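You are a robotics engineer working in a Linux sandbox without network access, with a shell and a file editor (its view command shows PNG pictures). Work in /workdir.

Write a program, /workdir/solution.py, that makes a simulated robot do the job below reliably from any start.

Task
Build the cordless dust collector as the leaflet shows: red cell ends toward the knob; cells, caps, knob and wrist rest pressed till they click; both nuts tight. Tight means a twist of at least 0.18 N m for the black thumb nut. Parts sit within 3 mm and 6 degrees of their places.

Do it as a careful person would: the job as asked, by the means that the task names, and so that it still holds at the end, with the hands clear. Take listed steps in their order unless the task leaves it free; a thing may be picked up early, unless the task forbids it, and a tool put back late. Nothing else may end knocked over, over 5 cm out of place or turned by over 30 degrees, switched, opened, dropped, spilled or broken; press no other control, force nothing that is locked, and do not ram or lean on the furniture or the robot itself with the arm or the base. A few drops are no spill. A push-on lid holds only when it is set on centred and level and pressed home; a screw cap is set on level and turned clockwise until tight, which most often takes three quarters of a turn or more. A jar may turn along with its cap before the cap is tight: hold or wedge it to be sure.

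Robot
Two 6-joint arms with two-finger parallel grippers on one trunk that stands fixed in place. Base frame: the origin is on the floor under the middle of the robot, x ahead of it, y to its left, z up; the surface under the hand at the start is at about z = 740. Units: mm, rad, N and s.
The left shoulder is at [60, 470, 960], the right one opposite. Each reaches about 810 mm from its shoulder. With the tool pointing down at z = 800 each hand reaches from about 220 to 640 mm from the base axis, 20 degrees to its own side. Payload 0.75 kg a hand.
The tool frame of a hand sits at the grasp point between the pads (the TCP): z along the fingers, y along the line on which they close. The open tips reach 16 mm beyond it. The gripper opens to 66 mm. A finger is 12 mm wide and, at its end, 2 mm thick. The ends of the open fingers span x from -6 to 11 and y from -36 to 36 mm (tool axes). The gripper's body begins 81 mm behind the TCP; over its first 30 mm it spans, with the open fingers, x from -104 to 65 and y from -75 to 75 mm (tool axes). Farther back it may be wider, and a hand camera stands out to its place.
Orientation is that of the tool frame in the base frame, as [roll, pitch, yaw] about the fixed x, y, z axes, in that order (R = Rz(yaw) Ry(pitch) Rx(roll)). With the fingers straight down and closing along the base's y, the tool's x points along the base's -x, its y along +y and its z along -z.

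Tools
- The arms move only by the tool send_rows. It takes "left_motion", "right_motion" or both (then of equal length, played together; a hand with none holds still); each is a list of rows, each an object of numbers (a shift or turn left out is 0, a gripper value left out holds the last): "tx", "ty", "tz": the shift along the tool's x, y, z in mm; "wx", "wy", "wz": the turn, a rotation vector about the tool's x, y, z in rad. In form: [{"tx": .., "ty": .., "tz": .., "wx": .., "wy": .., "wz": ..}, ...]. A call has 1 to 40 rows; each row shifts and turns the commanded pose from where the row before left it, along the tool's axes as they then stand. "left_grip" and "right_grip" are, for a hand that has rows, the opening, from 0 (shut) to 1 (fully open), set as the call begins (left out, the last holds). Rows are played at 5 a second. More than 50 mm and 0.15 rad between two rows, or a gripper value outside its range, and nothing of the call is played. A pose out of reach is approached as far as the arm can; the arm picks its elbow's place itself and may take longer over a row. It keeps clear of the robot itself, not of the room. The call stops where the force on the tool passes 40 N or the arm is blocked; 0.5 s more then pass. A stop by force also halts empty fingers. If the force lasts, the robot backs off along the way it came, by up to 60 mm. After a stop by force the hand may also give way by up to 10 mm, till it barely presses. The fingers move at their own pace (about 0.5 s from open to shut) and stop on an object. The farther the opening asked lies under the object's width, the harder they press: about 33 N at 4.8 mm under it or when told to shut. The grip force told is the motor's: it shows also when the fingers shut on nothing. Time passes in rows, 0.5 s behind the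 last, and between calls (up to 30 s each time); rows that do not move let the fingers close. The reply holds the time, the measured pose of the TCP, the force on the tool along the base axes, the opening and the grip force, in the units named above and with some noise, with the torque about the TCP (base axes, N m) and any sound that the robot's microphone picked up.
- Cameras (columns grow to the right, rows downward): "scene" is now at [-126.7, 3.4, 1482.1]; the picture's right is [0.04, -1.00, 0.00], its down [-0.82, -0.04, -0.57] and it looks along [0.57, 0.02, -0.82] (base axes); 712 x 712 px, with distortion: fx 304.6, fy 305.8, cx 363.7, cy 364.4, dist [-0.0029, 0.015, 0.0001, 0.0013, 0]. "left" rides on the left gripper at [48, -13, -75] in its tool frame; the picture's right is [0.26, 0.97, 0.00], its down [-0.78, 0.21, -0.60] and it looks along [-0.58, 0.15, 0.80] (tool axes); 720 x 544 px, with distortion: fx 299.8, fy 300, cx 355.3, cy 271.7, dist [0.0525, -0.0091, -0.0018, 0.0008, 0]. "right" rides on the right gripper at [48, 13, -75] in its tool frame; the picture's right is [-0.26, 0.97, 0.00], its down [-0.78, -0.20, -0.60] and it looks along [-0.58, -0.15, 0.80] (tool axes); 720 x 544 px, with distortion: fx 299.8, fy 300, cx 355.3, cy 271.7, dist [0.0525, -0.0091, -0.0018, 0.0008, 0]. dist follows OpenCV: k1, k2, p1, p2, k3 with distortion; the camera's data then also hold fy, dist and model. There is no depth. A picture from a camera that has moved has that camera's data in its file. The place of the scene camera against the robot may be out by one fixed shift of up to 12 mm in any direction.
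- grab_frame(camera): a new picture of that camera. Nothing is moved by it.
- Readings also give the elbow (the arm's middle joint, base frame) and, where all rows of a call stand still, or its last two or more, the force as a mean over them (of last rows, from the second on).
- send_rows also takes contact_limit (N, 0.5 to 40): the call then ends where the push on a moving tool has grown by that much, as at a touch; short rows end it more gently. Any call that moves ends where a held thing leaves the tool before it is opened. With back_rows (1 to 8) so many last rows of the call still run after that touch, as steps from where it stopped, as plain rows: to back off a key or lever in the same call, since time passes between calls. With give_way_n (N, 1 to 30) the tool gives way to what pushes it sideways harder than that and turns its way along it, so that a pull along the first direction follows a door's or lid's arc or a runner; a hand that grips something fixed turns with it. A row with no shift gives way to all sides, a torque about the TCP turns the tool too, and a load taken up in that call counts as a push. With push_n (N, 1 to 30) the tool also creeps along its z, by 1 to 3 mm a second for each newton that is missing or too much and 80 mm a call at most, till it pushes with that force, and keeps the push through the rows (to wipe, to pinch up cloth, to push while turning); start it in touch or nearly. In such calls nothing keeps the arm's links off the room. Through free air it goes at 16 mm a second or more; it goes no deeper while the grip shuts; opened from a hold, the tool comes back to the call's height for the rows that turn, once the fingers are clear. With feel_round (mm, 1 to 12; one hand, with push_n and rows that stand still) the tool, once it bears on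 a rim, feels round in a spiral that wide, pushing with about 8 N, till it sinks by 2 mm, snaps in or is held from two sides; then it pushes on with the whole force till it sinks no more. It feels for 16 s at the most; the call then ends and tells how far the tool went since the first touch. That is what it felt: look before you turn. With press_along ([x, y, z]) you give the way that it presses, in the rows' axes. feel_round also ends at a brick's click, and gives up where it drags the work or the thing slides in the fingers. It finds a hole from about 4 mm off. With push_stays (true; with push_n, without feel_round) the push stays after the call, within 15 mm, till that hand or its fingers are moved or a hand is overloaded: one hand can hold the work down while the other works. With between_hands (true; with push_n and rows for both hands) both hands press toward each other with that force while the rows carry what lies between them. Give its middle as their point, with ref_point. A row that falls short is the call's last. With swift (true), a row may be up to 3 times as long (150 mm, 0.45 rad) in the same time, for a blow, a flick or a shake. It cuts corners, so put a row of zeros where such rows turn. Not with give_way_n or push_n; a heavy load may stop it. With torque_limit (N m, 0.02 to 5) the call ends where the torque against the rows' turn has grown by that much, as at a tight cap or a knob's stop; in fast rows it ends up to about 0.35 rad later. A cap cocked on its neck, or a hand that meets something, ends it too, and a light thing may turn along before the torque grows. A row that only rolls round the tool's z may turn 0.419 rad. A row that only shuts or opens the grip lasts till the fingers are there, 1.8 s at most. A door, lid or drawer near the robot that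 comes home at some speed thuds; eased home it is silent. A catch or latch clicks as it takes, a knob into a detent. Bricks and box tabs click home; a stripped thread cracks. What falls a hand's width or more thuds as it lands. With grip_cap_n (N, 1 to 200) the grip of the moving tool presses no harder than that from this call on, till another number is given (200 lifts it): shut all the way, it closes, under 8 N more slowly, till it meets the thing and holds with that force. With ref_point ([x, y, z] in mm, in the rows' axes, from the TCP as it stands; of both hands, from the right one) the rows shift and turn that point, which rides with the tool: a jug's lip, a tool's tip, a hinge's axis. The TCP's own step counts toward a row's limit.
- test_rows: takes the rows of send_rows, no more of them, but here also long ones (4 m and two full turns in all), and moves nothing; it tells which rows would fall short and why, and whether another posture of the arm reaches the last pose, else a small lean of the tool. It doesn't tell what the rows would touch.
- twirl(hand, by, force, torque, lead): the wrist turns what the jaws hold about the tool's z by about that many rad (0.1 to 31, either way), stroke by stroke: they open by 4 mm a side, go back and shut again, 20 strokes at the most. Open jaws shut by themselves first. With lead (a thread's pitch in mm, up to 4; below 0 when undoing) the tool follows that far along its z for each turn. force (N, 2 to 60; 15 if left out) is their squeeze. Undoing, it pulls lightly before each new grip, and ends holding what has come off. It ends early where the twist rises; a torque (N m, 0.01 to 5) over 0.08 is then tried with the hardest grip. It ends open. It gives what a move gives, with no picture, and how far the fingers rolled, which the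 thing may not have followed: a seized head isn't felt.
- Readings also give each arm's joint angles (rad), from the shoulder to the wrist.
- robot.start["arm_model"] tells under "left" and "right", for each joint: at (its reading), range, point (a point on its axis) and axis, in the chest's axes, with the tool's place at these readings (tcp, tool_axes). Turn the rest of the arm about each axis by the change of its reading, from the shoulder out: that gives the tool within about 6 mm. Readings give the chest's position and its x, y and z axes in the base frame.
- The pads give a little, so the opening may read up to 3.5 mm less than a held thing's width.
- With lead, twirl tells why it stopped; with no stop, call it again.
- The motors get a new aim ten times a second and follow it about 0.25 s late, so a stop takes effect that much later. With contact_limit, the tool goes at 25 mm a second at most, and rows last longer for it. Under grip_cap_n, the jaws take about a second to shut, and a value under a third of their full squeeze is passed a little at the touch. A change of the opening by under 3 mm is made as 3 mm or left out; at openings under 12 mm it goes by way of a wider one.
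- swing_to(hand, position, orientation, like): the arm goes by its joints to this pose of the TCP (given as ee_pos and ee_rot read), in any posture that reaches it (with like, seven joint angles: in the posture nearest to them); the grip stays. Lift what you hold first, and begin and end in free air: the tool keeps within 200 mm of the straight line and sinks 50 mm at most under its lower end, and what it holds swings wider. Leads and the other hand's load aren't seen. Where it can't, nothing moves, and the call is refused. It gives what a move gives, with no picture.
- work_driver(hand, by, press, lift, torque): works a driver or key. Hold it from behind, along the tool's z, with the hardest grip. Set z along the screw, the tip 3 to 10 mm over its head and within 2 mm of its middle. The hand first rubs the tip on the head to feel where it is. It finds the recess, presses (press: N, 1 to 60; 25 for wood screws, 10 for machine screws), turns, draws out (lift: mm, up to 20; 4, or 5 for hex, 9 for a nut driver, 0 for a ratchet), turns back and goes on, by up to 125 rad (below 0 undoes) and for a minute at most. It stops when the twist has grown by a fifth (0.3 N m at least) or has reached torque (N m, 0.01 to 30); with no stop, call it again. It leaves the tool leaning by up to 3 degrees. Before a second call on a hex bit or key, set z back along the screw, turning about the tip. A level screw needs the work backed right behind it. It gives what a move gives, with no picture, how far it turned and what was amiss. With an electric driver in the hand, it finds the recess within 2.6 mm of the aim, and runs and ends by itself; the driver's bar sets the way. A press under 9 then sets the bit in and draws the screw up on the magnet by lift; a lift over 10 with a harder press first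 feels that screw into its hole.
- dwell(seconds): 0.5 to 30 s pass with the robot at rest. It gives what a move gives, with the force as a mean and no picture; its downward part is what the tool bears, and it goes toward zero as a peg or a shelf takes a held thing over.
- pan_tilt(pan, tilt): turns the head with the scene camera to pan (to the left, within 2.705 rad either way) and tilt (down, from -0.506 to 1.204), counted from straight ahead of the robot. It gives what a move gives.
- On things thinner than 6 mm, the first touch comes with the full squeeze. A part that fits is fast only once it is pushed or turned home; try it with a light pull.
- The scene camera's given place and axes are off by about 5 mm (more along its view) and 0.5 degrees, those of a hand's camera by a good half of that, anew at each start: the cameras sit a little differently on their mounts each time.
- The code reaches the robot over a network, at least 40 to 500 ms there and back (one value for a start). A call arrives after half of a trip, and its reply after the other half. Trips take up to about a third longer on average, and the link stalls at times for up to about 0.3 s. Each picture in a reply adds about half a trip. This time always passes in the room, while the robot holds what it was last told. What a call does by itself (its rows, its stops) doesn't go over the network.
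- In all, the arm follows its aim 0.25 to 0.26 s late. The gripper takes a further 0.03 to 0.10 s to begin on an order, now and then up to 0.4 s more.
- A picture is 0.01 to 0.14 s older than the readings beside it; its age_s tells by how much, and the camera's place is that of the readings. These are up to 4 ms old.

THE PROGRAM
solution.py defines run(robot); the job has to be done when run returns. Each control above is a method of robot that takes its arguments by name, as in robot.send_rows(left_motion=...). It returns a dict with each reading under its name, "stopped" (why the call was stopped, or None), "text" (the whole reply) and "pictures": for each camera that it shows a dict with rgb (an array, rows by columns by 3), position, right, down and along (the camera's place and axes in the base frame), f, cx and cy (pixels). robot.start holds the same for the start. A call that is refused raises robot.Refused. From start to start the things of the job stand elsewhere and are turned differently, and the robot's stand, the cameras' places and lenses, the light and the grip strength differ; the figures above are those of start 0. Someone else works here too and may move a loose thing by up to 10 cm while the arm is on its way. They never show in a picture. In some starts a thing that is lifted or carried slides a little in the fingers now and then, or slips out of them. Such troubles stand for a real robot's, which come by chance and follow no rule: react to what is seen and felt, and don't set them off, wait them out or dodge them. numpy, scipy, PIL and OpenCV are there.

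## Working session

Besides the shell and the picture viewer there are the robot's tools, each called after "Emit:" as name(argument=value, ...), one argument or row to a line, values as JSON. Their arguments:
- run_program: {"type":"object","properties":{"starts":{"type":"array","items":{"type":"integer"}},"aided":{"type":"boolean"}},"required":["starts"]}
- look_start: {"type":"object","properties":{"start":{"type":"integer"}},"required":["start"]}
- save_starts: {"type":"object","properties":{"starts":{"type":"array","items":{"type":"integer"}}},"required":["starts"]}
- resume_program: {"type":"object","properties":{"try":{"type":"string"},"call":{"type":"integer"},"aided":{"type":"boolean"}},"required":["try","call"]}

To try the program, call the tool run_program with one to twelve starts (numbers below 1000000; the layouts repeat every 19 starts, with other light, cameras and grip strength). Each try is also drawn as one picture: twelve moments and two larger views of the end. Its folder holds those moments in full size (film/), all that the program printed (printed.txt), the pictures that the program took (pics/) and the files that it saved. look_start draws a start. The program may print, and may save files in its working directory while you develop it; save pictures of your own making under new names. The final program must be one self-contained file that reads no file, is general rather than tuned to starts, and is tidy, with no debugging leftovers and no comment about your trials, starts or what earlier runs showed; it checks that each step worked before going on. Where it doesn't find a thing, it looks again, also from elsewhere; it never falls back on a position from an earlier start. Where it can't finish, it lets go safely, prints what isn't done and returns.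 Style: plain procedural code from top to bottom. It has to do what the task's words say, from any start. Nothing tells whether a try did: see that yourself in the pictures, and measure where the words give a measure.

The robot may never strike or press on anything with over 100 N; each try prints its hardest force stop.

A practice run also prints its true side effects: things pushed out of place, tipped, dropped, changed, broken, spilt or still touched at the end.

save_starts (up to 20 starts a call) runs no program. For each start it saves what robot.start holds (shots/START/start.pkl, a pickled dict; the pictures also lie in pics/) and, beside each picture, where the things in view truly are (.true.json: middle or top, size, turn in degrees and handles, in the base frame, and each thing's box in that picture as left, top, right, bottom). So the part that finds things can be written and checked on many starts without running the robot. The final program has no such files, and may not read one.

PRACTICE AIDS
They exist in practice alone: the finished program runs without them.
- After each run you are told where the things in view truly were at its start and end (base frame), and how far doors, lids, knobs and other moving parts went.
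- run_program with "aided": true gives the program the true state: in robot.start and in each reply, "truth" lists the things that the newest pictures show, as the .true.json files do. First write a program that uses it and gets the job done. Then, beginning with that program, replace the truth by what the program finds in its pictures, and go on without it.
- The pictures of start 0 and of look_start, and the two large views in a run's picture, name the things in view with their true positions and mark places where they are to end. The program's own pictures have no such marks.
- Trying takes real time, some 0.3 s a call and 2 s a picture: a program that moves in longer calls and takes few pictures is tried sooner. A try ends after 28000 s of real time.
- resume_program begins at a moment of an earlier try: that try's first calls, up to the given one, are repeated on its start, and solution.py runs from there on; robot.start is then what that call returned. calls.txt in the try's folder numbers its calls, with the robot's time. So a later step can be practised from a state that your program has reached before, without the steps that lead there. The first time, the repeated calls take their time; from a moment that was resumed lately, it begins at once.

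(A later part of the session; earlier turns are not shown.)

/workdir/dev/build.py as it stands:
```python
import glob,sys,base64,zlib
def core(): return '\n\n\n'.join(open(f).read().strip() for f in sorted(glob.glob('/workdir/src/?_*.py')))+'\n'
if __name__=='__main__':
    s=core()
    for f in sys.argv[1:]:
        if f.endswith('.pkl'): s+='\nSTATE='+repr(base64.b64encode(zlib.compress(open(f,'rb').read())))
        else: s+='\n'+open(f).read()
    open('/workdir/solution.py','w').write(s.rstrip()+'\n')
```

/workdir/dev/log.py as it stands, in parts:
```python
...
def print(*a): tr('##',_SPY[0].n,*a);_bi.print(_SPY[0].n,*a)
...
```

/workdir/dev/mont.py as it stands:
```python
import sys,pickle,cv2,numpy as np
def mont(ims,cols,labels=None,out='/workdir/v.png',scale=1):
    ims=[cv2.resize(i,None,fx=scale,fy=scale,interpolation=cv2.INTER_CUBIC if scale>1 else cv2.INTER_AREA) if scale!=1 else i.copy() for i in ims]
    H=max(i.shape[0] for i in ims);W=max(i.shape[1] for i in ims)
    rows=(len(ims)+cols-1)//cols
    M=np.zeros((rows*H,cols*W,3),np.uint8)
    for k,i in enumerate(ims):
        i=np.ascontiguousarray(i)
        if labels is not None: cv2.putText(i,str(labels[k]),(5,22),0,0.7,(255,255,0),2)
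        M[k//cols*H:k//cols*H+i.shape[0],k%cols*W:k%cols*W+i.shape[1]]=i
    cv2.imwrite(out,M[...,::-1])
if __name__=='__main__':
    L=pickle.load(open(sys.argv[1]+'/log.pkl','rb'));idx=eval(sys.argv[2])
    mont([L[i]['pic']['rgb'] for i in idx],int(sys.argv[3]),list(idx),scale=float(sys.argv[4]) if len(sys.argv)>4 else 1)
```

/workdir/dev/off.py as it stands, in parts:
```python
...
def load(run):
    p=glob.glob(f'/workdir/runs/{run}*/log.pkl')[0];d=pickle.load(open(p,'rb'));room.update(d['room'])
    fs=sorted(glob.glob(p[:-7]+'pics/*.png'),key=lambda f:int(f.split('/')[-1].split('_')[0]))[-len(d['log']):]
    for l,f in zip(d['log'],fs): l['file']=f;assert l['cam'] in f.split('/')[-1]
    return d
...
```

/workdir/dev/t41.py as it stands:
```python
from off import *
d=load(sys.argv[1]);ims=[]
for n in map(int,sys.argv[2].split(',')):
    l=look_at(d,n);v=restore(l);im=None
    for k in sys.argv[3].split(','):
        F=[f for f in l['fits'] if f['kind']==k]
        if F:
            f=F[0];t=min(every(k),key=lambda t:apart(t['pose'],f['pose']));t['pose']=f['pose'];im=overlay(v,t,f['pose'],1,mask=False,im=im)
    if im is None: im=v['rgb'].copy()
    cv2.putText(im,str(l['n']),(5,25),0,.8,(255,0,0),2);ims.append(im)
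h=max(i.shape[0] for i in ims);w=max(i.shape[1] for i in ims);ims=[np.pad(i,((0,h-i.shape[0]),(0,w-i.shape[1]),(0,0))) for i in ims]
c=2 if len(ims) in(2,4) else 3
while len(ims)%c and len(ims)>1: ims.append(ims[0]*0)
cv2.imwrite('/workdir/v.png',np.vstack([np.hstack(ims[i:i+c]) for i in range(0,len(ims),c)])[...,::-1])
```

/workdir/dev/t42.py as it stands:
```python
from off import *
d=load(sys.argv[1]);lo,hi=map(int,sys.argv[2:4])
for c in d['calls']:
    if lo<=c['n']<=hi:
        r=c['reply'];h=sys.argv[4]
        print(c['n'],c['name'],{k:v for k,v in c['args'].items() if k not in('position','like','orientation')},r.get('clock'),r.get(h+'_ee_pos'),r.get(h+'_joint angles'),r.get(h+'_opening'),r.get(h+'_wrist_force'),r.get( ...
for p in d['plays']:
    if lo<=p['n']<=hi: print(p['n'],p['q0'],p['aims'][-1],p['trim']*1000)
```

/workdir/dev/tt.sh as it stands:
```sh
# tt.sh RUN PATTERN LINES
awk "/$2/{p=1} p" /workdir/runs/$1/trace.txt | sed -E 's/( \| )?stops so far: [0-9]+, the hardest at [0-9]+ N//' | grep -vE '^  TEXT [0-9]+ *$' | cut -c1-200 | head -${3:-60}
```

View /workdir/v1.png

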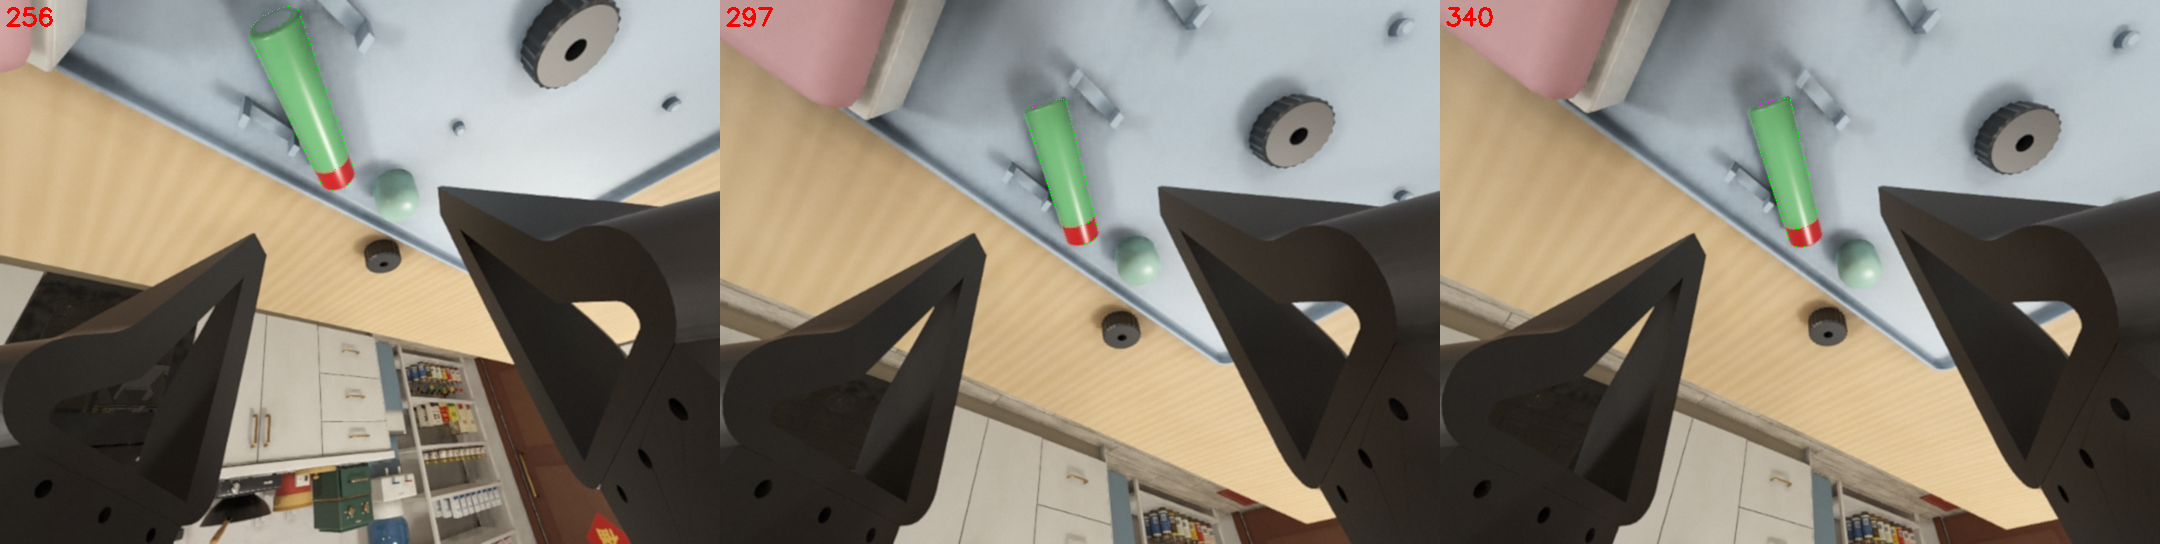

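```bash
cd /workdir && ls shots | tr '\n' ' '; python3 - <<'E'
import json,glob,numpy as np
for s in sorted(map(int,[p.split('/')[1] for p in glob.glob('shots/*')])):
    f=glob.glob(f'shots/{s}/pics/*scene*.true.json')[0];t=json.load(open(f))
    T=t if isinstance(t,list) else t.get('things',t)
    if s==0: print(T[0] if isinstance(T,list) else list(T.items())[0])
    o=[]
    nom={'battery cell':757,'fan rotor':753,'rotor cap':751,'black thumb nut':751,'speed knob':754,'wrist rest':767,'fan housing':780,'pleated filter':764,'collector grille':760}
    for x in T:
        n=x['name']
        if n in nom:
            p=x.get('middle')
            if p and abs(p[2]-nom[n])>1.2: o.append((n,p,x.get('turn',x.get('turned'))))
    print(s,o)
E
```

```text
0 1 10 11 12 13 14 15 16 17 18 2 3 4 5 6 7 8 9 {'name': 'collector base', 'centre': [431.0, 62.0, 793.0], 'size': [290.0, 180.0, 107.0], 'yaw': -88.0, 'tilt': 0, 'foot_top_z': [740.0, 847.0], 'box': [303, 319, 405, 379]}
0 []
1 []
2 []
3 []
4 []
5 []
6 []
7 []
8 []
9 []
10 []
11 []
12 []
13 []
14 []
15 []
16 []
17 []
18 []
```

```bash
cd /workdir && python3 - <<'E'
import json,glob,numpy as np
for s in range(19):
    f=glob.glob(f'shots/{s}/pics/*scene*.true.json')[0];T=json.load(open(f))
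    T=T if isinstance(T,list) else T.get('things',T)
    o=[]
    nom={'battery cell':757,'fan rotor':753,'rotor cap':751,'black thumb nut':751,'speed knob':754,'wrist rest':767,'fan housing':780,'pleated filter':764,'collector grille':760}
    for x in T:
        n=x['name']
        if n in nom:
            p=x['centre']
            if abs(p[2]-nom[n])>1.2 or x['tilt']: o.append((n,p,x['yaw'],x['tilt']))
    print(s,o,[x['yaw'] for x in T if x['name']=='battery cell'])
E
```

```text
0 [('battery cell', [392.0, -160.0, 757.0], -90.0, 3), ('battery cell', [392.0, -248.0, 757.0], -90.0, 4), ('battery cell', [459.0, -413.0, 749.0], 8.0, 0)] [-90.0, -90.0, 8.0]
1 [('battery cell', [452.0, -218.0, 757.0], -91.0, 3), ('battery cell', [451.0, -306.0, 757.0], -91.0, 3), ('battery cell', [450.0, -394.0, 757.0], -91.0, 3)] [-91.0, -91.0, -91.0]
2 [('fan rotor', [515.0, -86.0, 749.0], 49.0, 0), ('battery cell', [400.0, -172.0, 757.0], -90.0, 3), ('battery cell', [400.0, -260.0, 757.0], -90.0, 3), ('battery cell', [400.0, -348.0, 757.0], -90.0, 3)] [-90.0, -90.0, -90.0]
3 [('fan rotor', [607.0, -77.0, 749.0], -83.0, 0), ('fan rotor', [644.0, -281.0, 749.0], -57.0, 0), ('battery cell', [400.0, -172.0, 757.0], -90.0, 3), ('battery cell', [400.0, -260.0, 757.0], -90.0, 3), ('battery cell', [497.0, -437.0, 749.0], -25.0, 0)] [-90.0, -90.0, -25.0]
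4 [('fan rotor', [616.0, -185.0, 749.0], 61.0, 0), ('fan rotor', [696.0, -333.0, 749.0], -77.0, 0), ('battery cell', [450.0, -272.0, 757.0], -90.0, 3), ('battery cell', [450.0, -360.0, 757.0], -90.0, 3), ('battery cell', [450.0, -448.0, 757.0], -90.0, 3), ('black thumb nut', [491.0, -518.0, 747.0], 147.0, 0)] [-90.0, -90.0, -90.0]
5 [('fan rotor', [695.0, -209.0, 749.0], -163.0, 0), ('battery cell', [450.0, -122.0, 757.0], -90.0, 3), ('battery cell', [451.0, -210.0, 757.0], -90.0, 4), ('battery cell', [429.0, -305.0, 753.0], -135.0, 34), ('black thumb nut', [581.0, -367.0, 747.0], -28.0, 0)] [-90.0, -90.0, -135.0]
6 [('fan rotor', [694.0, -142.0, 749.0], -98.0, 0), ('battery cell', [450.0, -72.0, 757.0], -90.0, 3), ('battery cell', [450.0, -160.0, 757.0], -90.0, 3), ('battery cell', [451.0, -248.0, 757.0], -90.0, 3)] [-90.0, -90.0, -90.0]
7 [('battery cell', [467.0, -263.0, 757.0], -92.0, 3), ('battery cell', [464.0, -351.0, 757.0], -92.0, 3), ('battery cell', [434.0, -517.0, 749.0], 178.0, 0)] [-92.0, -92.0, 178.0]
8 [('fan rotor', [643.0, -118.0, 749.0], -10.0, 0), ('battery cell', [400.0, -72.0, 757.0], -90.0, 3), ('battery cell', [400.0, -160.0, 757.0], -90.0, 3), ('battery cell', [400.0, -248.0, 757.0], -90.0, 3)] [-90.0, -90.0, -90.0]
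9 [('fan rotor', [691.0, -335.0, 749.0], 86.0, 0), ('battery cell', [438.0, -213.0, 757.0], -88.0, 3), ('battery cell', [440.0, -301.0, 757.0], -88.0, 3), ('battery cell', [443.0, -389.0, 757.0], -88.0, 3)] [-88.0, -88.0, -88.0]
10 [('fan rotor', [746.0, -387.0, 749.0], -169.0, 0), ('battery cell', [500.0, -272.0, 757.0], -90.0, 3), ('battery cell', [500.0, -360.0, 757.0], -90.0, 3), ('battery cell', [500.0, -448.0, 757.0], -90.0, 3)] [-90.0, -90.0, -90.0]
11 [('pleated filter', [541.0, 315.0, 763.0], 87.0, 4), ('battery cell', [500.0, -172.0, 757.0], -90.0, 3), ('battery cell', [500.0, -260.0, 757.0], -90.0, 3), ('battery cell', [511.0, -357.0, 753.0], -35.0, 47), ('black thumb nut', [609.0, -419.0, 747.0], 37.0, 0)] [-90.0, -90.0, -35.0]
12 [('fan rotor', [700.0, -345.0, 749.0], 95.0, 0), ('battery cell', [450.0, -222.0, 757.0], -90.0, 3), ('battery cell', [450.0, -310.0, 757.0], -90.0, 3), ('battery cell', [450.0, -398.0, 757.0], -90.0, 3), ('black thumb nut', [393.0, -469.0, 747.0], 22.0, 0)] [-90.0, -90.0, -90.0]
13 [('fan rotor', [648.0, -253.0, 749.0], 151.0, 0), ('battery cell', [400.0, -122.0, 757.0], -90.0, 3), ('battery cell', [401.0, -210.0, 757.0], -90.0, 3), ('battery cell', [401.0, -298.0, 757.0], -90.0, 3), ('black thumb nut', [358.0, -368.0, 747.0], -167.0, 0), ('black thumb nut', [504.0, -366.0, 747.0], 104.0, 0)] [-90.0, -90.0, -90.0]
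14 [('fan rotor', [648.0, -200.0, 749.0], -95.0, 0), ('battery cell', [400.0, -172.0, 757.0], -90.0, 3), ('battery cell', [401.0, -260.0, 757.0], -90.0, 3), ('battery cell', [401.0, -348.0, 757.0], -90.0, 3)] [-90.0, -90.0, -90.0]
15 [('battery cell', [395.0, -268.0, 757.0], -89.0, 3), ('battery cell', [396.0, -356.0, 757.0], -89.0, 3), ('battery cell', [397.0, -444.0, 757.0], -89.0, 3)] [-89.0, -89.0, -89.0]
16 [('battery cell', [400.0, -222.0, 757.0], -90.0, 3), ('battery cell', [400.0, -310.0, 757.0], -90.0, 3), ('battery cell', [400.0, -398.0, 757.0], -90.0, 3)] [-90.0, -90.0, -90.0]
17 [('fan rotor', [642.0, -182.0, 749.0], 5.0, 0), ('battery cell', [400.0, -122.0, 757.0], -90.0, 3), ('battery cell', [400.0, -210.0, 757.0], -90.0, 3), ('battery cell', [400.0, -298.0, 757.0], -90.0, 3), ('black thumb nut', [429.0, -370.0, 747.0], -114.0, 0)] [-90.0, -90.0, -90.0]
18 [('fan rotor', [652.0, -143.0, 749.0], -111.0, 0), ('fan rotor', [697.0, -294.0, 749.0], -171.0, 0), ('battery cell', [450.0, -222.0, 757.0], -90.0, 3), ('battery cell', [450.0, -310.0, 757.0], -90.0, 3), ('battery cell', [450.0, -398.0, 757.0], -90.0, 3), ('black thumb nut', [575.0, -465.0, 747.0], -104.0, 0)] [-90.0, -90.0, -90.0]
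```

```bash
cd /workdir && python3 dev/t42.py 035_start43 512 519 left | cut -c1-260; python3 dev/t42.py 035_start41 204 208 right | cut -c1-260; grep -n "slipped" runs/03[0-5]*/trace.txt; python3 dev/t41.py 035_start43 515,523,529,541 grille; cp v.png v1.png
```

```text
512 send_rows {} 863.3 [383.8, 401.5, 773.8] [0.225, 0.363, 0.0, 2.169, -0.051, 0.625, -1.401] 19.8 [-1.6, -0.2, 2.5] None
513 send_rows {'left_grip': 0.0} 864.7 [383.1, 401.7, 773.4] [0.225, 0.363, 0.0, 2.169, -0.047, 0.628, -1.401] 7.2 [-2.2, -0.1, -0.2] None
514 send_rows {} 866.2 [383.2, 402.9, 798.2] [0.225, 0.297, 0.0, 2.159, -0.052, 0.712, -1.395] 7.2 [-0.7, 1.5, -6.9] None
515 grab_frame {'camera': 'left'} None None None None None None
516 send_rows {} 868.8 [381.4, 405.4, 905.4] [0.225, 0.051, 0.0, 2.049, -0.051, 1.072, -1.395] 7.2 [-1.0, -0.5, -5.6] None
517 send_rows {} 873.5 [422.1, 146.3, 910.3] [0.749, 0.515, 0.0, 1.333, -0.047, 1.307, 0.724] 0.0 [-1.6, 1.3, -0.1] stopped in row 17 (left hand): the held thing left the tool; the commanded pose is now the measured one
518 send_rows {} 874.9 [422.1, 146.3, 910.4] [0.749, 0.515, 0.0, 1.333, -0.047, 1.307, 0.724] 0.0 [-0.6, 1.1, -0.7] None
519 send_rows {'left_grip': 0.30303030303030304} 876.5 [422.8, 145.7, 910.3] [0.749, 0.515, 0.0, 1.333, -0.047, 1.302, 0.724] 20.1 [4.4, -3.9, 1.3] None
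512 [ 0.23  0.31  2.17 -0.05  0.68 -1.4 ] [ 0.21  0.36  2.17 -0.04  0.62 -1.42] [-6.17  5.42  3.07  3.36  3.3  -5.93]
513 [ 0.23  0.36  2.17 -0.05  0.62 -1.4 ] [ 0.22  0.35  2.16 -0.05  0.63 -1.41] [-7.65  3.74  3.07  3.36  3.14 -7.22]
514 [ 0.23  0.36  2.17 -0.05  0.63 -1.4 ] [ 0.22  0.27  2.15 -0.04  0.71 -1.41] [-7.65  3.74  3.07  3.36  3.14 -7.22]
516 [ 0.23  0.3   2.16 -0.05  0.71 -1.39] [ 0.22  0.03  2.03 -0.05  1.08 -1.4 ] [-7.65  2.01  4.9   3.36 -0.1  -7.22]
518 [ 0.75  0.51  1.33 -0.05  1.31  0.73] [ 0.74  0.5   1.32 -0.05  1.31  0.72] [-7.65  2.06 -1.39  3.36  3.28 -7.22]
519 [ 0.75  0.51  1.33 -0.05  1.31  0.73] [ 0.74  0.5   1.32 -0.05  1.31  0.72] [-7.65  2.06 -1.39  3.36  3.28 -7.22]
204 send_rows {'right_grip': 0.0} 392.2 [499.5, -441.2, 757.6] [0.054, 0.632, 0.0, 1.712, 0.035, 0.796, 0.499] 16.5 [0.5, 0.8, 0.7] None
205 send_rows {} 394.0 [499.7, -440.8, 783.6] [0.054, 0.574, 0.0, 1.71, 0.033, 0.853, 0.499] 16.5 [-1.4, 0.2, -5.6] None
206 grab_frame {'camera': 'right'} None None None None None None
207 send_rows {} 397.0 [498.8, -440.1, 859.2] [0.054, 0.429, 0.0, 1.662, 0.037, 1.049, 0.496] 0.0 [0.6, 0.3, -0.1] stopped in row 4 (right hand): the held thing left the tool; the commanded pose is now the measured one
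208 send_rows {} 398.6 [498.8, -440.1, 859.2] [0.054, 0.429, 0.0, 1.663, 0.037, 1.049, 0.496] 0.0 [0.6, 0.6, 0.6] None
204 [0.06 0.63 1.71 0.03 0.8  0.5 ] [0.05 0.61 1.7  0.03 0.8  0.5 ] [-1.84 -0.18  2.13 -0.21 -3.09  0.52]
205 [0.05 0.63 1.71 0.03 0.8  0.5 ] [0.05 0.54 1.69 0.03 0.85 0.5 ] [-1.84 -0.18  2.13 -0.21 -3.09  0.52]
208 [0.05 0.43 1.66 0.04 1.05 0.5 ] [0.05 0.41 1.65 0.04 1.04 0.5 ] [-1.84  1.36  1.71 -0.21 -3.08  0.52]
runs/035_start41/trace.txt:58:## 207 Trying again: the cell slipped out.
runs/035_start43/trace.txt:333:## 517 Trying again: the grille slipped out.
runs/035_start48/trace.txt:84:## 247 Trying again: the cell slipped out.
```

View /workdir/v1.png

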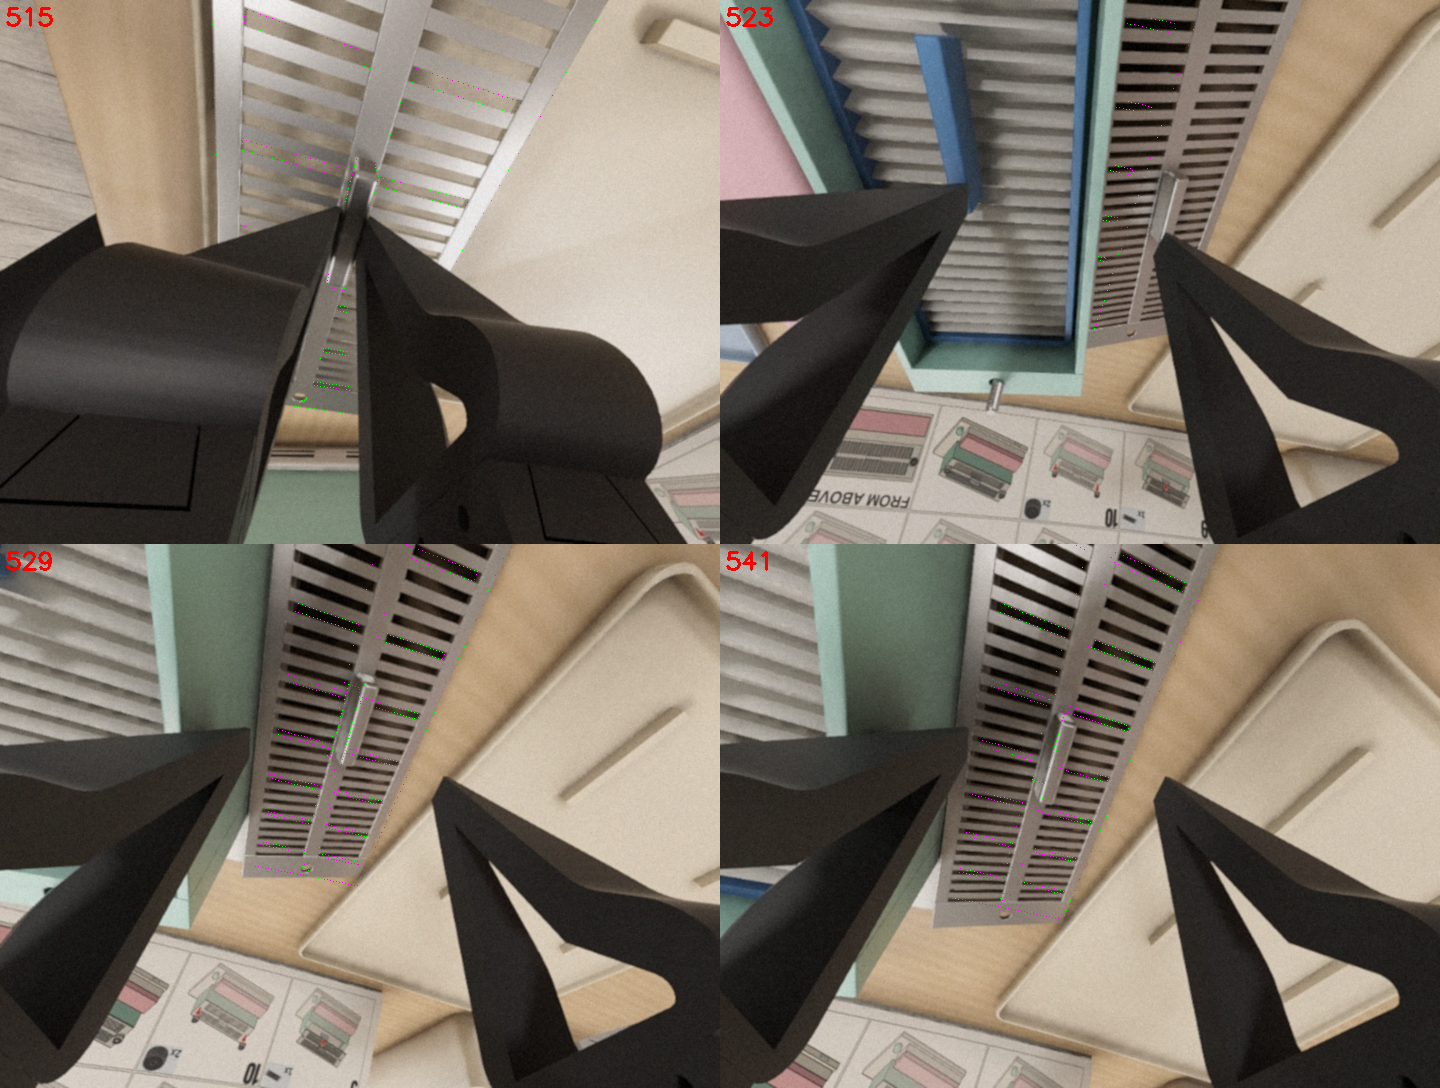

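```bash
cd /workdir && bash dev/tt.sh 035_start47 "PLAN rest" 34; echo; bash dev/tt.sh 035_start44 "PLAN housing" 60; grep -h -B3 -A3 "not where it was" runs/034_start*/trace.txt | cut -c1-150 | head -40
```

```text
PLAN rest cost 0.7 right lean 8 [356.6 -307.5] ->  [-18.0 -54.0] call 327 t 532.7
 notice rest False 0.01/1 [0.0 0.0 0.0]
## 330 Trying again: the rest is not where it was.
FOUND None rest[382.0 -304.0 744.0]
PLAN rest cost 0.7 right lean 8 [382.0 -304.0] ->  [-18.0 -54.0] call 334 t 546.8
 notice rest True 0.77/77 [3.2 10.5 -1.9]
 grasp 339 [2.1 0.5 -0.4 0.3 -0.3 -0.0] 55.5
  held 0.84/79 [-11.6 -0.1 -2.8 -0.3 -1.2 -0.0]
  push 5 348 [-0.4 2.3 16.4] -> [-2.8 0.6 9.1] F [-2.5 -2.9 3.4]
  push 10 351 [0.0 0.8 0.9] -> [0.1 0.5 0.9] F [0.0 -0.5 12.0]
  TEXT 352 heard: snap
  push 18 352 [0.1 0.5 0.9] -> [0.2 -0.1 -0.3] F [6.4 6.7 20.2]
  off_seat 356 rest 0.8 0.95/94 [-0.2 -0.1 -0.3 -0.9 -0.0 -0.2] clicked
CP 356 install rest
DRAG? 136.8 2 (10+110j) -17.4
 grasp 365 [-0.9 -0.4 -1.0 -0.3 0.3 -0.0] 24.5
  base 0.86/347 [-2.6 4.4 1.3 -0.2 -0.1 -4.4]
 dragged [14.2 107.3] -21.9
DRAG? -0.0 2 0j 0.0
CP 371 arrange ('housing', 'filter', 'grille', 'nut')
PLAN housing cost 1.0 left lean 15 [592.0 296.0] ->  [-18.0 40.0] call 371 t 606.3
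 grasp 378 [0.6 -0.2 -0.1 -0.2 -0.2 -0.2] 3.4
  push 5 390 [-0.3 1.5 77.0] -> [-0.8 2.5 74.6] F [-0.6 2.5 0.1]
  push 4 396 [-0.4 1.8 -0.6] -> [-0.3 1.7 -0.7] F [6.0 -7.1 9.9]
  off_seat 400 housing 0.4 0.90/131 [0.2 -0.3 -0.3 -0.1 -0.0 0.1] 
CP 400 install housing
PLAN filter cost 1.3 left lean 15 [476.0 298.0] ->  [-18.0 40.0] call 400 t 655.8
 grasp 408 [0.2 1.0 -0.9 0.2 -0.2 0.0] 4.7
  base 0.21/17 [-0.0 -0.7 0.1 -0.2 -0.1 0.0]
  push 5 420 [0.9 1.8 26.0] -> [-0.2 1.5 25.7] F [0.5 1.1 8.0]
  TEXT 421 the left : [-0.5, -2.4, -4.9] | row 3 (left hand): sank
  push 4 425 [1.6 -1.0 0.3] -> [1.6 -1.2 0.2] F [7.8 -11.2 10.9]
  off_seat 430 filter 1.2 0.88/95 [-0.5 1.1 0.9 -0.1 -0.0 -0.0] 
CP 430 install filter

PLAN housing cost 0.2 left lean 0 [610.0 466.0] ->  [-18.0 40.0] call 411 t 658.3
 notice housing True 0.93/165 [-7.7 -16.8 0.4]
 grasp 418 [-3.0 -0.4 -2.3 -0.1 0.9 0.0] 3.4
  base 0.90/172 [2.2 1.1 -1.3 -0.1 -0.3 -0.1]
  push 5 430 [0.2 -0.8 86.4] -> [-0.4 -0.8 81.2] F [3.0 0.5 2.0]
  sway 0.04 440 [0.5 -1.2 3.7] -> [-0.2 -1.5 3.8 -0.6 0.4 0.1] F [-7.6 6.4 1.7]
  sway 0.06 442 [0.0 -1.7 3.7] -> [-0.2 -1.5 3.7 -0.7 0.3 0.1] F [-8.5 8.4 2.0]
  held 0.83/58 [-3.4 0.4 -4.0 0.5 0.3 -0.1]
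  push 5 451 [1.0 -0.9 87.9] -> [0.4 -1.2 87.1] F [-7.8 7.2 4.8]
  TEXT 452 the left : [5.8, -1.2, -5.2] | row 3 (left hand): sank
  held 0.47/30 [7.3 0.1 5.2 0.1 2.0 0.3]
  held 0.88/59 [2.6 -0.0 -4.6 0.1 0.8 0.3]
  push 5 462 [2.6 0.4 88.7] -> [1.6 -0.1 86.3] F [-3.4 3.2 5.8]
  TEXT 463 the left : [-3.4, 0.4, -3.2]
  held 0.43/26 [6.4 0.3 6.4 0.1 0.5 -0.6]
  push 5 471 [1.1 0.5 84.8] -> [-2.2 1.8 73.6] F [-5.6 3.7 -1.3]
  sway 0.04 478 [2.9 -0.8 13.1] -> [0.7 -0.9 13.1 -0.5 -0.4 -0.4] F [8.3 -6.7 4.9]
  sway 0.06 480 [1.8 -1.3 13.3] -> [0.9 -1.3 13.0 -0.3 -0.2 -0.3] F [7.6 -4.4 1.2]
  held 0.89/58 [11.7 -1.2 -1.2 -1.2 -3.6 -0.4]
  push 5 487 [0.2 -0.3 84.6] -> [-2.5 -0.2 76.5] F [-2.0 1.5 0.4]
  sway 0.04 495 [2.5 -2.8 10.4] -> [-2.3 -6.0 10.4 -0.8 -0.1 -0.5] F [0.6 -2.3 5.3]
  sway 0.06 497 [-0.0 -6.4 10.4] -> [-3.0 -7.1 10.5 -0.8 -0.1 -0.7] F [-5.9 3.5 3.9]
  held 0.90/63 [12.7 0.3 3.1 -0.2 -3.9 0.3]
  push 5 506 [-0.2 -0.2 83.0] -> [-2.7 -2.3 78.4] F [0.4 0.3 0.9]
  sway 0.04 514 [0.1 -4.6 16.3] -> [-6.4 -8.1 11.2 -0.8 0.9 -0.5] F [-9.6 7.1 1.9]
  sway 0.06 516 [-2.1 -8.7 10.3] -> [-6.3 -11.0 10.8 -1.1 0.4 -1.2] F [-9.9 5.7 4.9]
  held 0.90/65 [3.0 -0.2 1.9 0.0 -3.6 -0.2]
  push 5 525 [-0.4 -0.5 84.6] -> [-3.8 -2.8 76.6] F [-0.8 0.5 1.0]
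  sway 0.04 533 [4.5 2.7 22.2] -> [-7.5 -7.3 13.3 -0.6 1.6 -0.2] F [-10.8 7.5 -0.7]
  sway 0.06 536 [-3.0 -8.4 9.8] -> [-5.4 -10.0 10.3 -1.4 0.5 -0.4] F [-8.9 4.9 6.1]
  held 0.87/67 [3.0 0.0 1.6 -0.0 -3.4 0.1]
  push 5 545 [-0.9 -0.8 83.5] -> [-4.6 -4.0 77.3] F [0.3 -0.1 0.6]
  sway 0.04 553 [2.0 -4.2 19.6] -> [-8.0 -10.9 14.5 -1.1 1.4 -0.7] F [-10.5 7.3 2.3]
  sway 0.06 555 [-2.5 -10.5 13.9] -> [-6.4 -13.3 14.1 -1.7 0.9 -1.1] F [-8.2 4.7 6.2]
## 557 Trying again: the housing does not go in.
PLAN housing cost 0.2 left lean 1 [605.5 448.0] ->  [-18.0 40.0] call 571 t 1020.6
 notice housing False 0.45/77 [0.0 0.0 0.0]
## 573 Trying again: the housing is not where it was.
FOUND None housing[614.0 430.0 744.0]
PLAN housing cost 0.2 left lean 0 [614.0 430.0] ->  [-18.0 40.0] call 577 t 1031.1
 notice housing True 0.60/155 [-9.9 -5.1 2.8]
 grasp 586 [0.5 -0.7 -0.1 0.1 -0.2 -0.3] 3.4
  push 5 597 [-1.3 -0.9 85.0] -> [-3.6 -1.0 78.6] F [-1.7 1.4 0.2]
  sway 0.04 606 [-0.1 -4.9 9.8] -> [-6.1 -7.6 9.9 -0.6 0.3 -0.7] F [-6.4 3.0 4.2]
  sway 0.06 608 [-3.1 -8.5 9.8] -> [-6.1 -7.4 9.7 -0.7 0.3 -0.9] F [-5.7 3.0 3.2]
  held 0.78/58 [2.6 0.0 0.4 0.1 -6.9 -0.2]
  push 5 617 [1.2 -0.6 87.2] -> [0.3 0.1 85.2] F [3.0 -2.4 11.1]
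  TEXT 618 the left : [-9.0, -4.1, -65.7] | row 3 (left hand): sank
  held 0.54/39 [5.3 -0.6 6.6 0.2 -0.9 -0.0]
  sway 0.04 622 [-0.1 -5.2 17.0] -> [-4.5 -6.9 17.1 -0.6 -0.2 -1.1] F [3.7 -7.5 4.0]
  sway 0.06 624 [-2.7 -7.7 17.2] -> [-4.1 -5.5 17.1 -0.4 -0.3 -1.1] F [3.7 -5.6 3.7]
  held 0.90/66 [-7.9 1.2 -7.0 -0.2 -4.5 -1.0]
  push 5 634 [2.1 0.5 86.9] -> [1.3 2.6 82.5] F [1.9 -0.2 3.8]
  sway 0.04 637 [3.7 2.0 78.3] -> [-0.2 3.4 68.5 0.9 0.6 -0.1] F [7.2 -5.6 -4.5]
  push 4 644 [-0.5 0.5 0.8] -> [-0.7 0.5 0.1] F [-1.5 0.3 8.6]
  off_seat 648 housing 0.7 0.76/170 [0.6 0.4 0.1 0.1 -0.2 -0.0] 
CP 648 install housing
PLAN filter cost 0.2 left lean 0 [492.0 456.0] ->  [-18.0 40.0] call 648 t 1185.8
 grasp 656 [0.5 1.0 -1.2 -0.1 -0.0 0.2] 4.8
  push 5 667 [-1.1 -0.2 26.0] -> [-1.2 -0.0 24.4] F [3.4 -1.8 10.2]
FOUND None cell[464.0 -316.0 756.0]
PLAN cell cost 0.3 right lean 0 [464.0 -316.0] ->  [-92.0 -54.0] call 261 t 416.1
 notice cell False 0.33/26 [0.0 0.0 0.0]
## 263 Trying again: the cell is not where it was.
FOUND None cell[448.0 -310.0 756.0]
PLAN cell cost 0.4 right lean 0 [448.0 -310.0] ->  [-92.0 -54.0] call 267 t 430.6
 notice cell False 0.14/11 [0.0 0.0 0.0]
## 269 Trying again: the cell is not where it was.
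FOUND right cell[470.0 -222.0 756.0]
PLAN cell cost 0.3 right lean 0 [470.0 -222.0] ->  [-92.0 -54.0] call 283 t 471.2
 notice cell True 0.74/53 [-5.6 -21.4 0.3]
--
PLAN rest cost 1.9 right lean 21 [421.0 -263.7] ->  [-18.0 -54.0] call 338 t 513.3
 grasp 348 [-0.2 -0.3 0.2 0.1 0.0 0.1] 55.4
  held 0.80/89 [0.6 -0.3 0.3 0.1 9.8 0.4]
## 353 Trying again: the base is not where it was.
TRACED [72.3 -102.0 -0.2 -0.0 0.0 6.6]
PLAN rest cost inf
## 365 Trying again: the rest cannot be brought to its place.
```

```bash
cd /workdir && bash dev/tt.sh 035_start47 "PLAN grille" 30; for s in 40 45 48 50 51; do echo "== $s"; bash dev/tt.sh 035_start$s "PLAN rest" 200 | awk '/PLAN nut/{exit} {print}' | grep -E "PLAN|sway|held|base|sank|##|off_seat|notice" | cut -c1-110; done
```

```text
PLAN grille cost 1.4 left lean 21 [372.0 310.0] ->  [-18.0 40.0] call 430 t 704.3
 grasp 436 [0.2 -0.4 0.0 -0.1 -0.3 0.2] 7.4
  held 0.60/161 [0.2 -0.7 -0.2 -0.0 0.1 0.4]
  held 0.81/211 [-6.8 0.0 0.0 -0.4 -0.1 0.3]
  push 5 448 [0.6 -0.1 14.8] -> [0.7 -0.4 14.8] F [-5.0 9.6 6.5]
  TEXT 449 the left : [3.1, -1.9, -1.8]
  held 0.78/217 [-6.7 -0.0 2.2 -0.3 1.1 -0.1]
  held 0.75/195 [7.3 -0.1 -0.3 0.1 -2.5 0.4]
  push 5 459 [-3.1 -2.9 16.3] -> [-2.1 -0.0 8.5] F [-5.9 7.8 2.6]
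  sway 0.04 461 [-2.0 -3.0 8.2] -> [-1.6 -2.2 8.1 -0.6 0.3 -0.2] F [-8.2 11.5 4.6]
  sway 0.06 463 [-2.2 -3.8 7.6] -> [-0.4 -1.5 7.2 -0.5 0.4 0.1] F [-10.4 15.1 6.7]
  held 0.74/196 [2.4 0.1 0.5 -0.2 -4.5 0.2]
  push 5 472 [0.1 -2.0 15.4] -> [-0.8 -1.8 14.7] F [0.7 2.0 6.8]
  TEXT 473 the left : [-5.9, 3.8, -7.0] | row 3 (left hand): sank
  sway 0.04 476 [-1.9 -0.9 7.6] -> [-1.5 -0.6 7.6 -0.1 0.5 -0.1] F [-4.5 9.0 8.4]
  sway 0.06 478 [-1.3 -0.7 7.6] -> [-0.9 0.1 7.7 -0.1 0.4 -0.2] F [-5.1 9.4 8.9]
  held 0.80/216 [-5.2 0.2 -0.5 0.3 -4.2 -0.7]
  push 5 488 [-0.0 -0.1 11.2] -> [-2.4 1.6 8.2] F [1.8 -3.9 9.0]
  sway 0.04 490 [1.8 -1.8 8.0] -> [-0.9 0.4 7.7 -0.3 0.8 0.5] F [-4.4 8.8 9.0]
  sway 0.06 492 [-1.2 -1.8 7.8] -> [-0.6 0.7 7.6 -0.5 0.6 0.6] F [-2.8 8.9 7.9]
  held 0.81/215 [15.1 0.2 -0.0 0.7 -4.4 -0.6]
  push 5 501 [-0.1 -1.4 14.9] -> [-0.1 -1.0 14.5] F [3.1 -2.7 8.6]
  TEXT 502 the left : [2.8, -1.0, -7.1] | row 3 (left hand): sank
  sway 0.04 505 [3.5 -0.9 8.0] -> [1.3 1.5 -0.1 -0.4 1.1 0.3] F [3.8 -0.4 2.6]
  push 4 506 [1.3 1.5 -0.1] -> [1.5 1.3 -0.3] F [-0.6 0.9 9.5]
  base 0.89/59 [-3.0 -0.6 -0.4 0.0 -0.1 -0.0]
  off_seat 511 grille 1.5 0.90/296 [1.4 -0.5 0.1 -0.3 0.2 0.5] 
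CP 511 install grille
PLAN nut cost 1.2 right lean 21 [516.2 -314.7] ->  [-130.5 40.0] call 511 t 890.1
 grasp 518 [-0.6 -0.9 -0.1 -0.1 0.3 0.1] 24.8
== 40
PLAN rest cost 2.3 right lean 27 [316.7 -263.2] ->  [-18.0 -54.0] call 319 t 454.9
  off_seat 346 rest 1.4 0.89/120 [0.5 -0.7 -0.7 -0.9 -0.1 -0.3] clicked
  base 0.83/340 [2.3 -0.2 -1.3 0.1 -0.2 -0.1]
  base 0.86/302 [-3.6 2.2 0.6 -0.1 0.1 -4.1]
PLAN housing cost 0.1 left lean 0 [538.0 372.0] ->  [-18.0 40.0] call 359 t 508.3
 notice housing True 0.79/133 [0.0 -8.9 -0.8]
  off_seat 390 housing 0.7 0.95/156 [0.1 0.7 -0.3 0.0 -0.1 0.1] 
PLAN filter cost 0.1 left lean 0 [422.0 358.0] ->  [-18.0 40.0] call 390 t 557.6
  TEXT 412 the left : [-2.6, 3.1, -26.1] | row 3 (left hand): sank
  held 0.99/66 [-0.8 -0.0 0.0 -0.0 2.1 -0.0]
  off_seat 419 filter 1.0 0.99/107 [1.0 -0.1 0.9 0.1 0.0 0.2] 
PLAN grille cost 0.1 left lean 0 [318.0 352.0] ->  [-18.0 40.0] call 419 t 595.0
  held 0.59/161 [0.4 -0.4 0.3 0.1 -0.0 -0.0]
  off_seat 444 grille 1.1 0.88/286 [0.2 1.1 0.6 -0.2 0.1 0.2] 
== 45
PLAN rest cost 0.1 right lean 0 [373.4 -347.7] ->  [-18.0 -54.0] call 300 t 478.4
  TEXT 319 the right : [-3.2, -2.7, -17.3] | row 3 (right hand): sank
  held 0.91/72 [-0.5 -0.1 0.4 0.1 2.1 -0.1]
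  off_seat 328 rest 0.4 0.93/85 [-0.1 -0.1 0.1 0.1 0.1 0.2] clicked
PLAN housing cost 0.7 left lean 15 [606.0 270.0] ->  [-18.0 40.0] call 328 t 520.5
  base 0.91/137 [2.5 -0.1 0.3 -0.1 -0.6 0.3]
  off_seat 361 housing 1.0 0.77/137 [0.5 0.8 -0.1 -0.1 -0.1 -0.1] 
PLAN filter cost 0.7 left lean 15 [490.0 260.0] ->  [-18.0 40.0] call 361 t 577.0
  held 1.00/60 [-0.4 -0.3 -7.2 -0.5 0.0 0.1]
  off_seat 389 filter 1.5 1.00/106 [1.0 1.2 0.6 -0.2 -0.3 -0.0] 
PLAN grille cost 0.7 left lean 15 [384.0 264.0] ->  [-18.0 40.0] call 389 t 611.9
  held 0.59/131 [-0.7 -0.2 0.4 -0.0 0.2 -0.3]
  off_seat 413 grille 1.0 0.93/280 [-0.3 -0.8 0.7 -0.2 -0.0 -0.2] 
== 48
PLAN rest cost 0.1 right lean 0 [410.0 -356.0] ->  [-18.0 -54.0] call 357 t 528.7
 notice rest True 0.97/113 [12.0 0.5 -1.0]
  off_seat 383 rest 0.6 0.86/88 [0.4 0.2 -0.3 0.3 -0.1 -0.2] clicked
  base 0.91/261 [-3.4 1.7 0.1 0.1 0.0 -2.3]
PLAN housing cost 1.5 left lean 0 [658.0 268.0] ->  [-18.0 40.0] call 398 t 577.8
 notice housing True 0.89/171 [-5.2 -9.9 0.3]
  off_seat 433 housing 0.5 0.88/153 [0.4 -0.1 0.2 -0.2 0.1 -0.1] 
PLAN filter cost 0.3 left lean 8 [540.0 266.0] ->  [-18.0 40.0] call 433 t 625.3
  off_seat 460 filter 1.2 0.98/101 [0.0 -0.4 0.7 0.3 -0.2 0.2] 
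PLAN grille cost 0.3 left lean 8 [434.0 274.0] ->  [-18.0 40.0] call 460 t 656.2
  base 0.55/24 [-0.0 -0.4 0.0 0.0 -0.0 0.1]
  off_seat 482 grille 2.5 0.92/285 [0.8 0.0 1.4 -0.7 -0.3 0.1] 
== 50
PLAN rest cost 0.1 right lean 1 [359.0 -306.9] ->  [-18.0 -54.0] call 284 t 423.0
  off_seat 309 rest 0.5 0.95/89 [0.2 0.2 -0.3 0.2 -0.0 -0.4] clicked
  base 0.72/211 [3.1 -4.7 0.8 0.0 0.2 5.8]
PLAN housing cost 0.3 left lean 0 [600.0 332.0] ->  [-18.0 40.0] call 326 t 489.1
 notice housing True 0.93/168 [-3.6 -12.5 -0.5]
  off_seat 353 housing 0.9 0.88/130 [-0.1 0.9 0.3 -0.1 -0.2 0.1] 
PLAN filter cost 0.2 left lean 0 [484.0 320.0] ->  [-18.0 40.0] call 353 t 529.2
  TEXT 372 the left : [-0.3, 0.6, -4.8] | row 3 (left hand): sank
  held 0.65/49 [4.2 0.7 6.5 0.2 2.3 -0.5]
  held 1.00/68 [-4.3 -0.7 -5.5 -0.1 -1.0 0.5]
  TEXT 383 the left : [-0.1, 0.0, -1.9] | row 3 (left hand): sank
  held 0.63/41 [-0.2 1.1 -0.5 0.2 -0.2 -0.1]
  sway 0.04 388 [1.1 -3.3 16.2] -> [1.1 -1.0 16.9 -0.5 -0.4 -0.3] F [7.0 -5.4 9.0]
  sway 0.06 390 [1.4 -1.3 16.0] -> [-0.7 -0.0 3.9 0.6 0.3 -0.1] F [7.4 -8.6 -1.1]
  off_seat 397 filter 0.8 0.97/102 [-0.4 -0.2 0.4 0.2 -0.1 0.1] 
PLAN grille cost 0.2 left lean 0 [380.0 318.0] ->  [-18.0 40.0] call 397 t 610.8
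  base 0.54/22 [-0.0 0.1 -0.1 0.2 0.1 -0.2]
  base 0.59/24 [-0.0 0.1 -0.0 0.0 0.0 -0.1]
  off_seat 422 grille 1.9 0.94/289 [-0.6 0.9 0.7 -0.9 -0.2 0.2] 
== 51
PLAN rest cost 0.4 right lean 8 [307.6 -209.9] ->  [-18.0 -54.0] call 368 t 513.7
  off_seat 394 rest 0.9 0.88/88 [-0.0 0.2 -0.2 0.4 0.3 -0.1] clicked
PLAN housing cost 0.1 left lean 0 [546.0 424.0] ->  [-18.0 40.0] call 394 t 544.6
 notice housing True 0.90/312 [-2.0 -11.1 -0.2]
  off_seat 430 housing 1.4 0.71/172 [0.9 1.0 -0.2 0.2 -0.0 0.1] 
PLAN filter cost 0.1 left lean 0 [432.0 408.0] ->  [-18.0 40.0] call 430 t 594.9
  base 0.56/37 [0.0 -0.3 -0.0 -0.0 0.2 -0.1]
  off_seat 457 filter 1.1 0.98/103 [-0.0 0.2 0.6 0.0 -0.3 -0.1] 
PLAN grille cost 0.1 left lean 0 [324.0 400.0] ->  [-18.0 40.0] call 457 t 625.6
  held 0.62/173 [0.2 -0.3 0.1 0.1 0.2 0.1]
  TEXT 477 the left : [-1.6, 3.4, -15.1] | row 3 (left hand): sank
  off_seat 484 grille 2.3 0.97/304 [-2.2 -0.7 0.7 -0.4 -0.1 0.0] 
```

```bash
cd /workdir && python3 - <<'E'
import sys;sys.path.insert(0,'dev')
from off import *
for r,lo,hi in(('035_start44',420,470),('035_start50',360,386)):
    d=load(r)
    for l in d['log']:
        if lo<l['n']<hi: print(r,l['n'],[(f['kind'],round(float(f['share']),2),int(f['count'])) for f in l['fits']])
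E
python3 dev/t41.py 035_start44 447,453 housing; cp v.png v1.png; python3 dev/t41.py 035_start50 368,373 filter; python3 -c "
import cv2,numpy as np
cv2.imwrite('/workdir/v1.png',np.vstack([cv2.imread('/workdir/v1.png'),cv2.imread('/workdir/v.png')]))"
```

```text
035_start44 424 [('housing', 0.79, 52), ('base', 0.9, 172)]
035_start44 426 [('housing', 0.82, 55), ('base', 0.91, 144)]
035_start44 445 [('housing', 0.48, 31), ('housing', 0.83, 58), ('base', 0.92, 174)]
035_start44 453 [('housing', 0.35, 24), ('housing', 0.47, 30), ('base', 0.96, 172)]
035_start44 456 [('housing', 0.48, 31), ('housing', 0.88, 59), ('base', 0.94, 146)]
035_start44 464 [('housing', 0.28, 19), ('housing', 0.43, 26), ('base', 0.94, 162)]
035_start44 467 [('housing', 0.78, 50), ('base', 0.9, 141)]
035_start50 361 [('filter', 1.0, 66)]
035_start50 364 [('filter', 1.0, 67), ('base', 0.72, 48)]
035_start50 366 [('filter', 1.0, 68), ('base', 0.8, 52)]
035_start50 373 [('filter', 0.37, 26), ('filter', 0.65, 49), ('base', 0.9, 66)]
035_start50 376 [('filter', 0.35, 24), ('filter', 1.0, 68), ('base', 0.82, 53)]
035_start50 384 [('filter', 0.61, 42), ('filter', 0.63, 41), ('base', 0.86, 90)]
```

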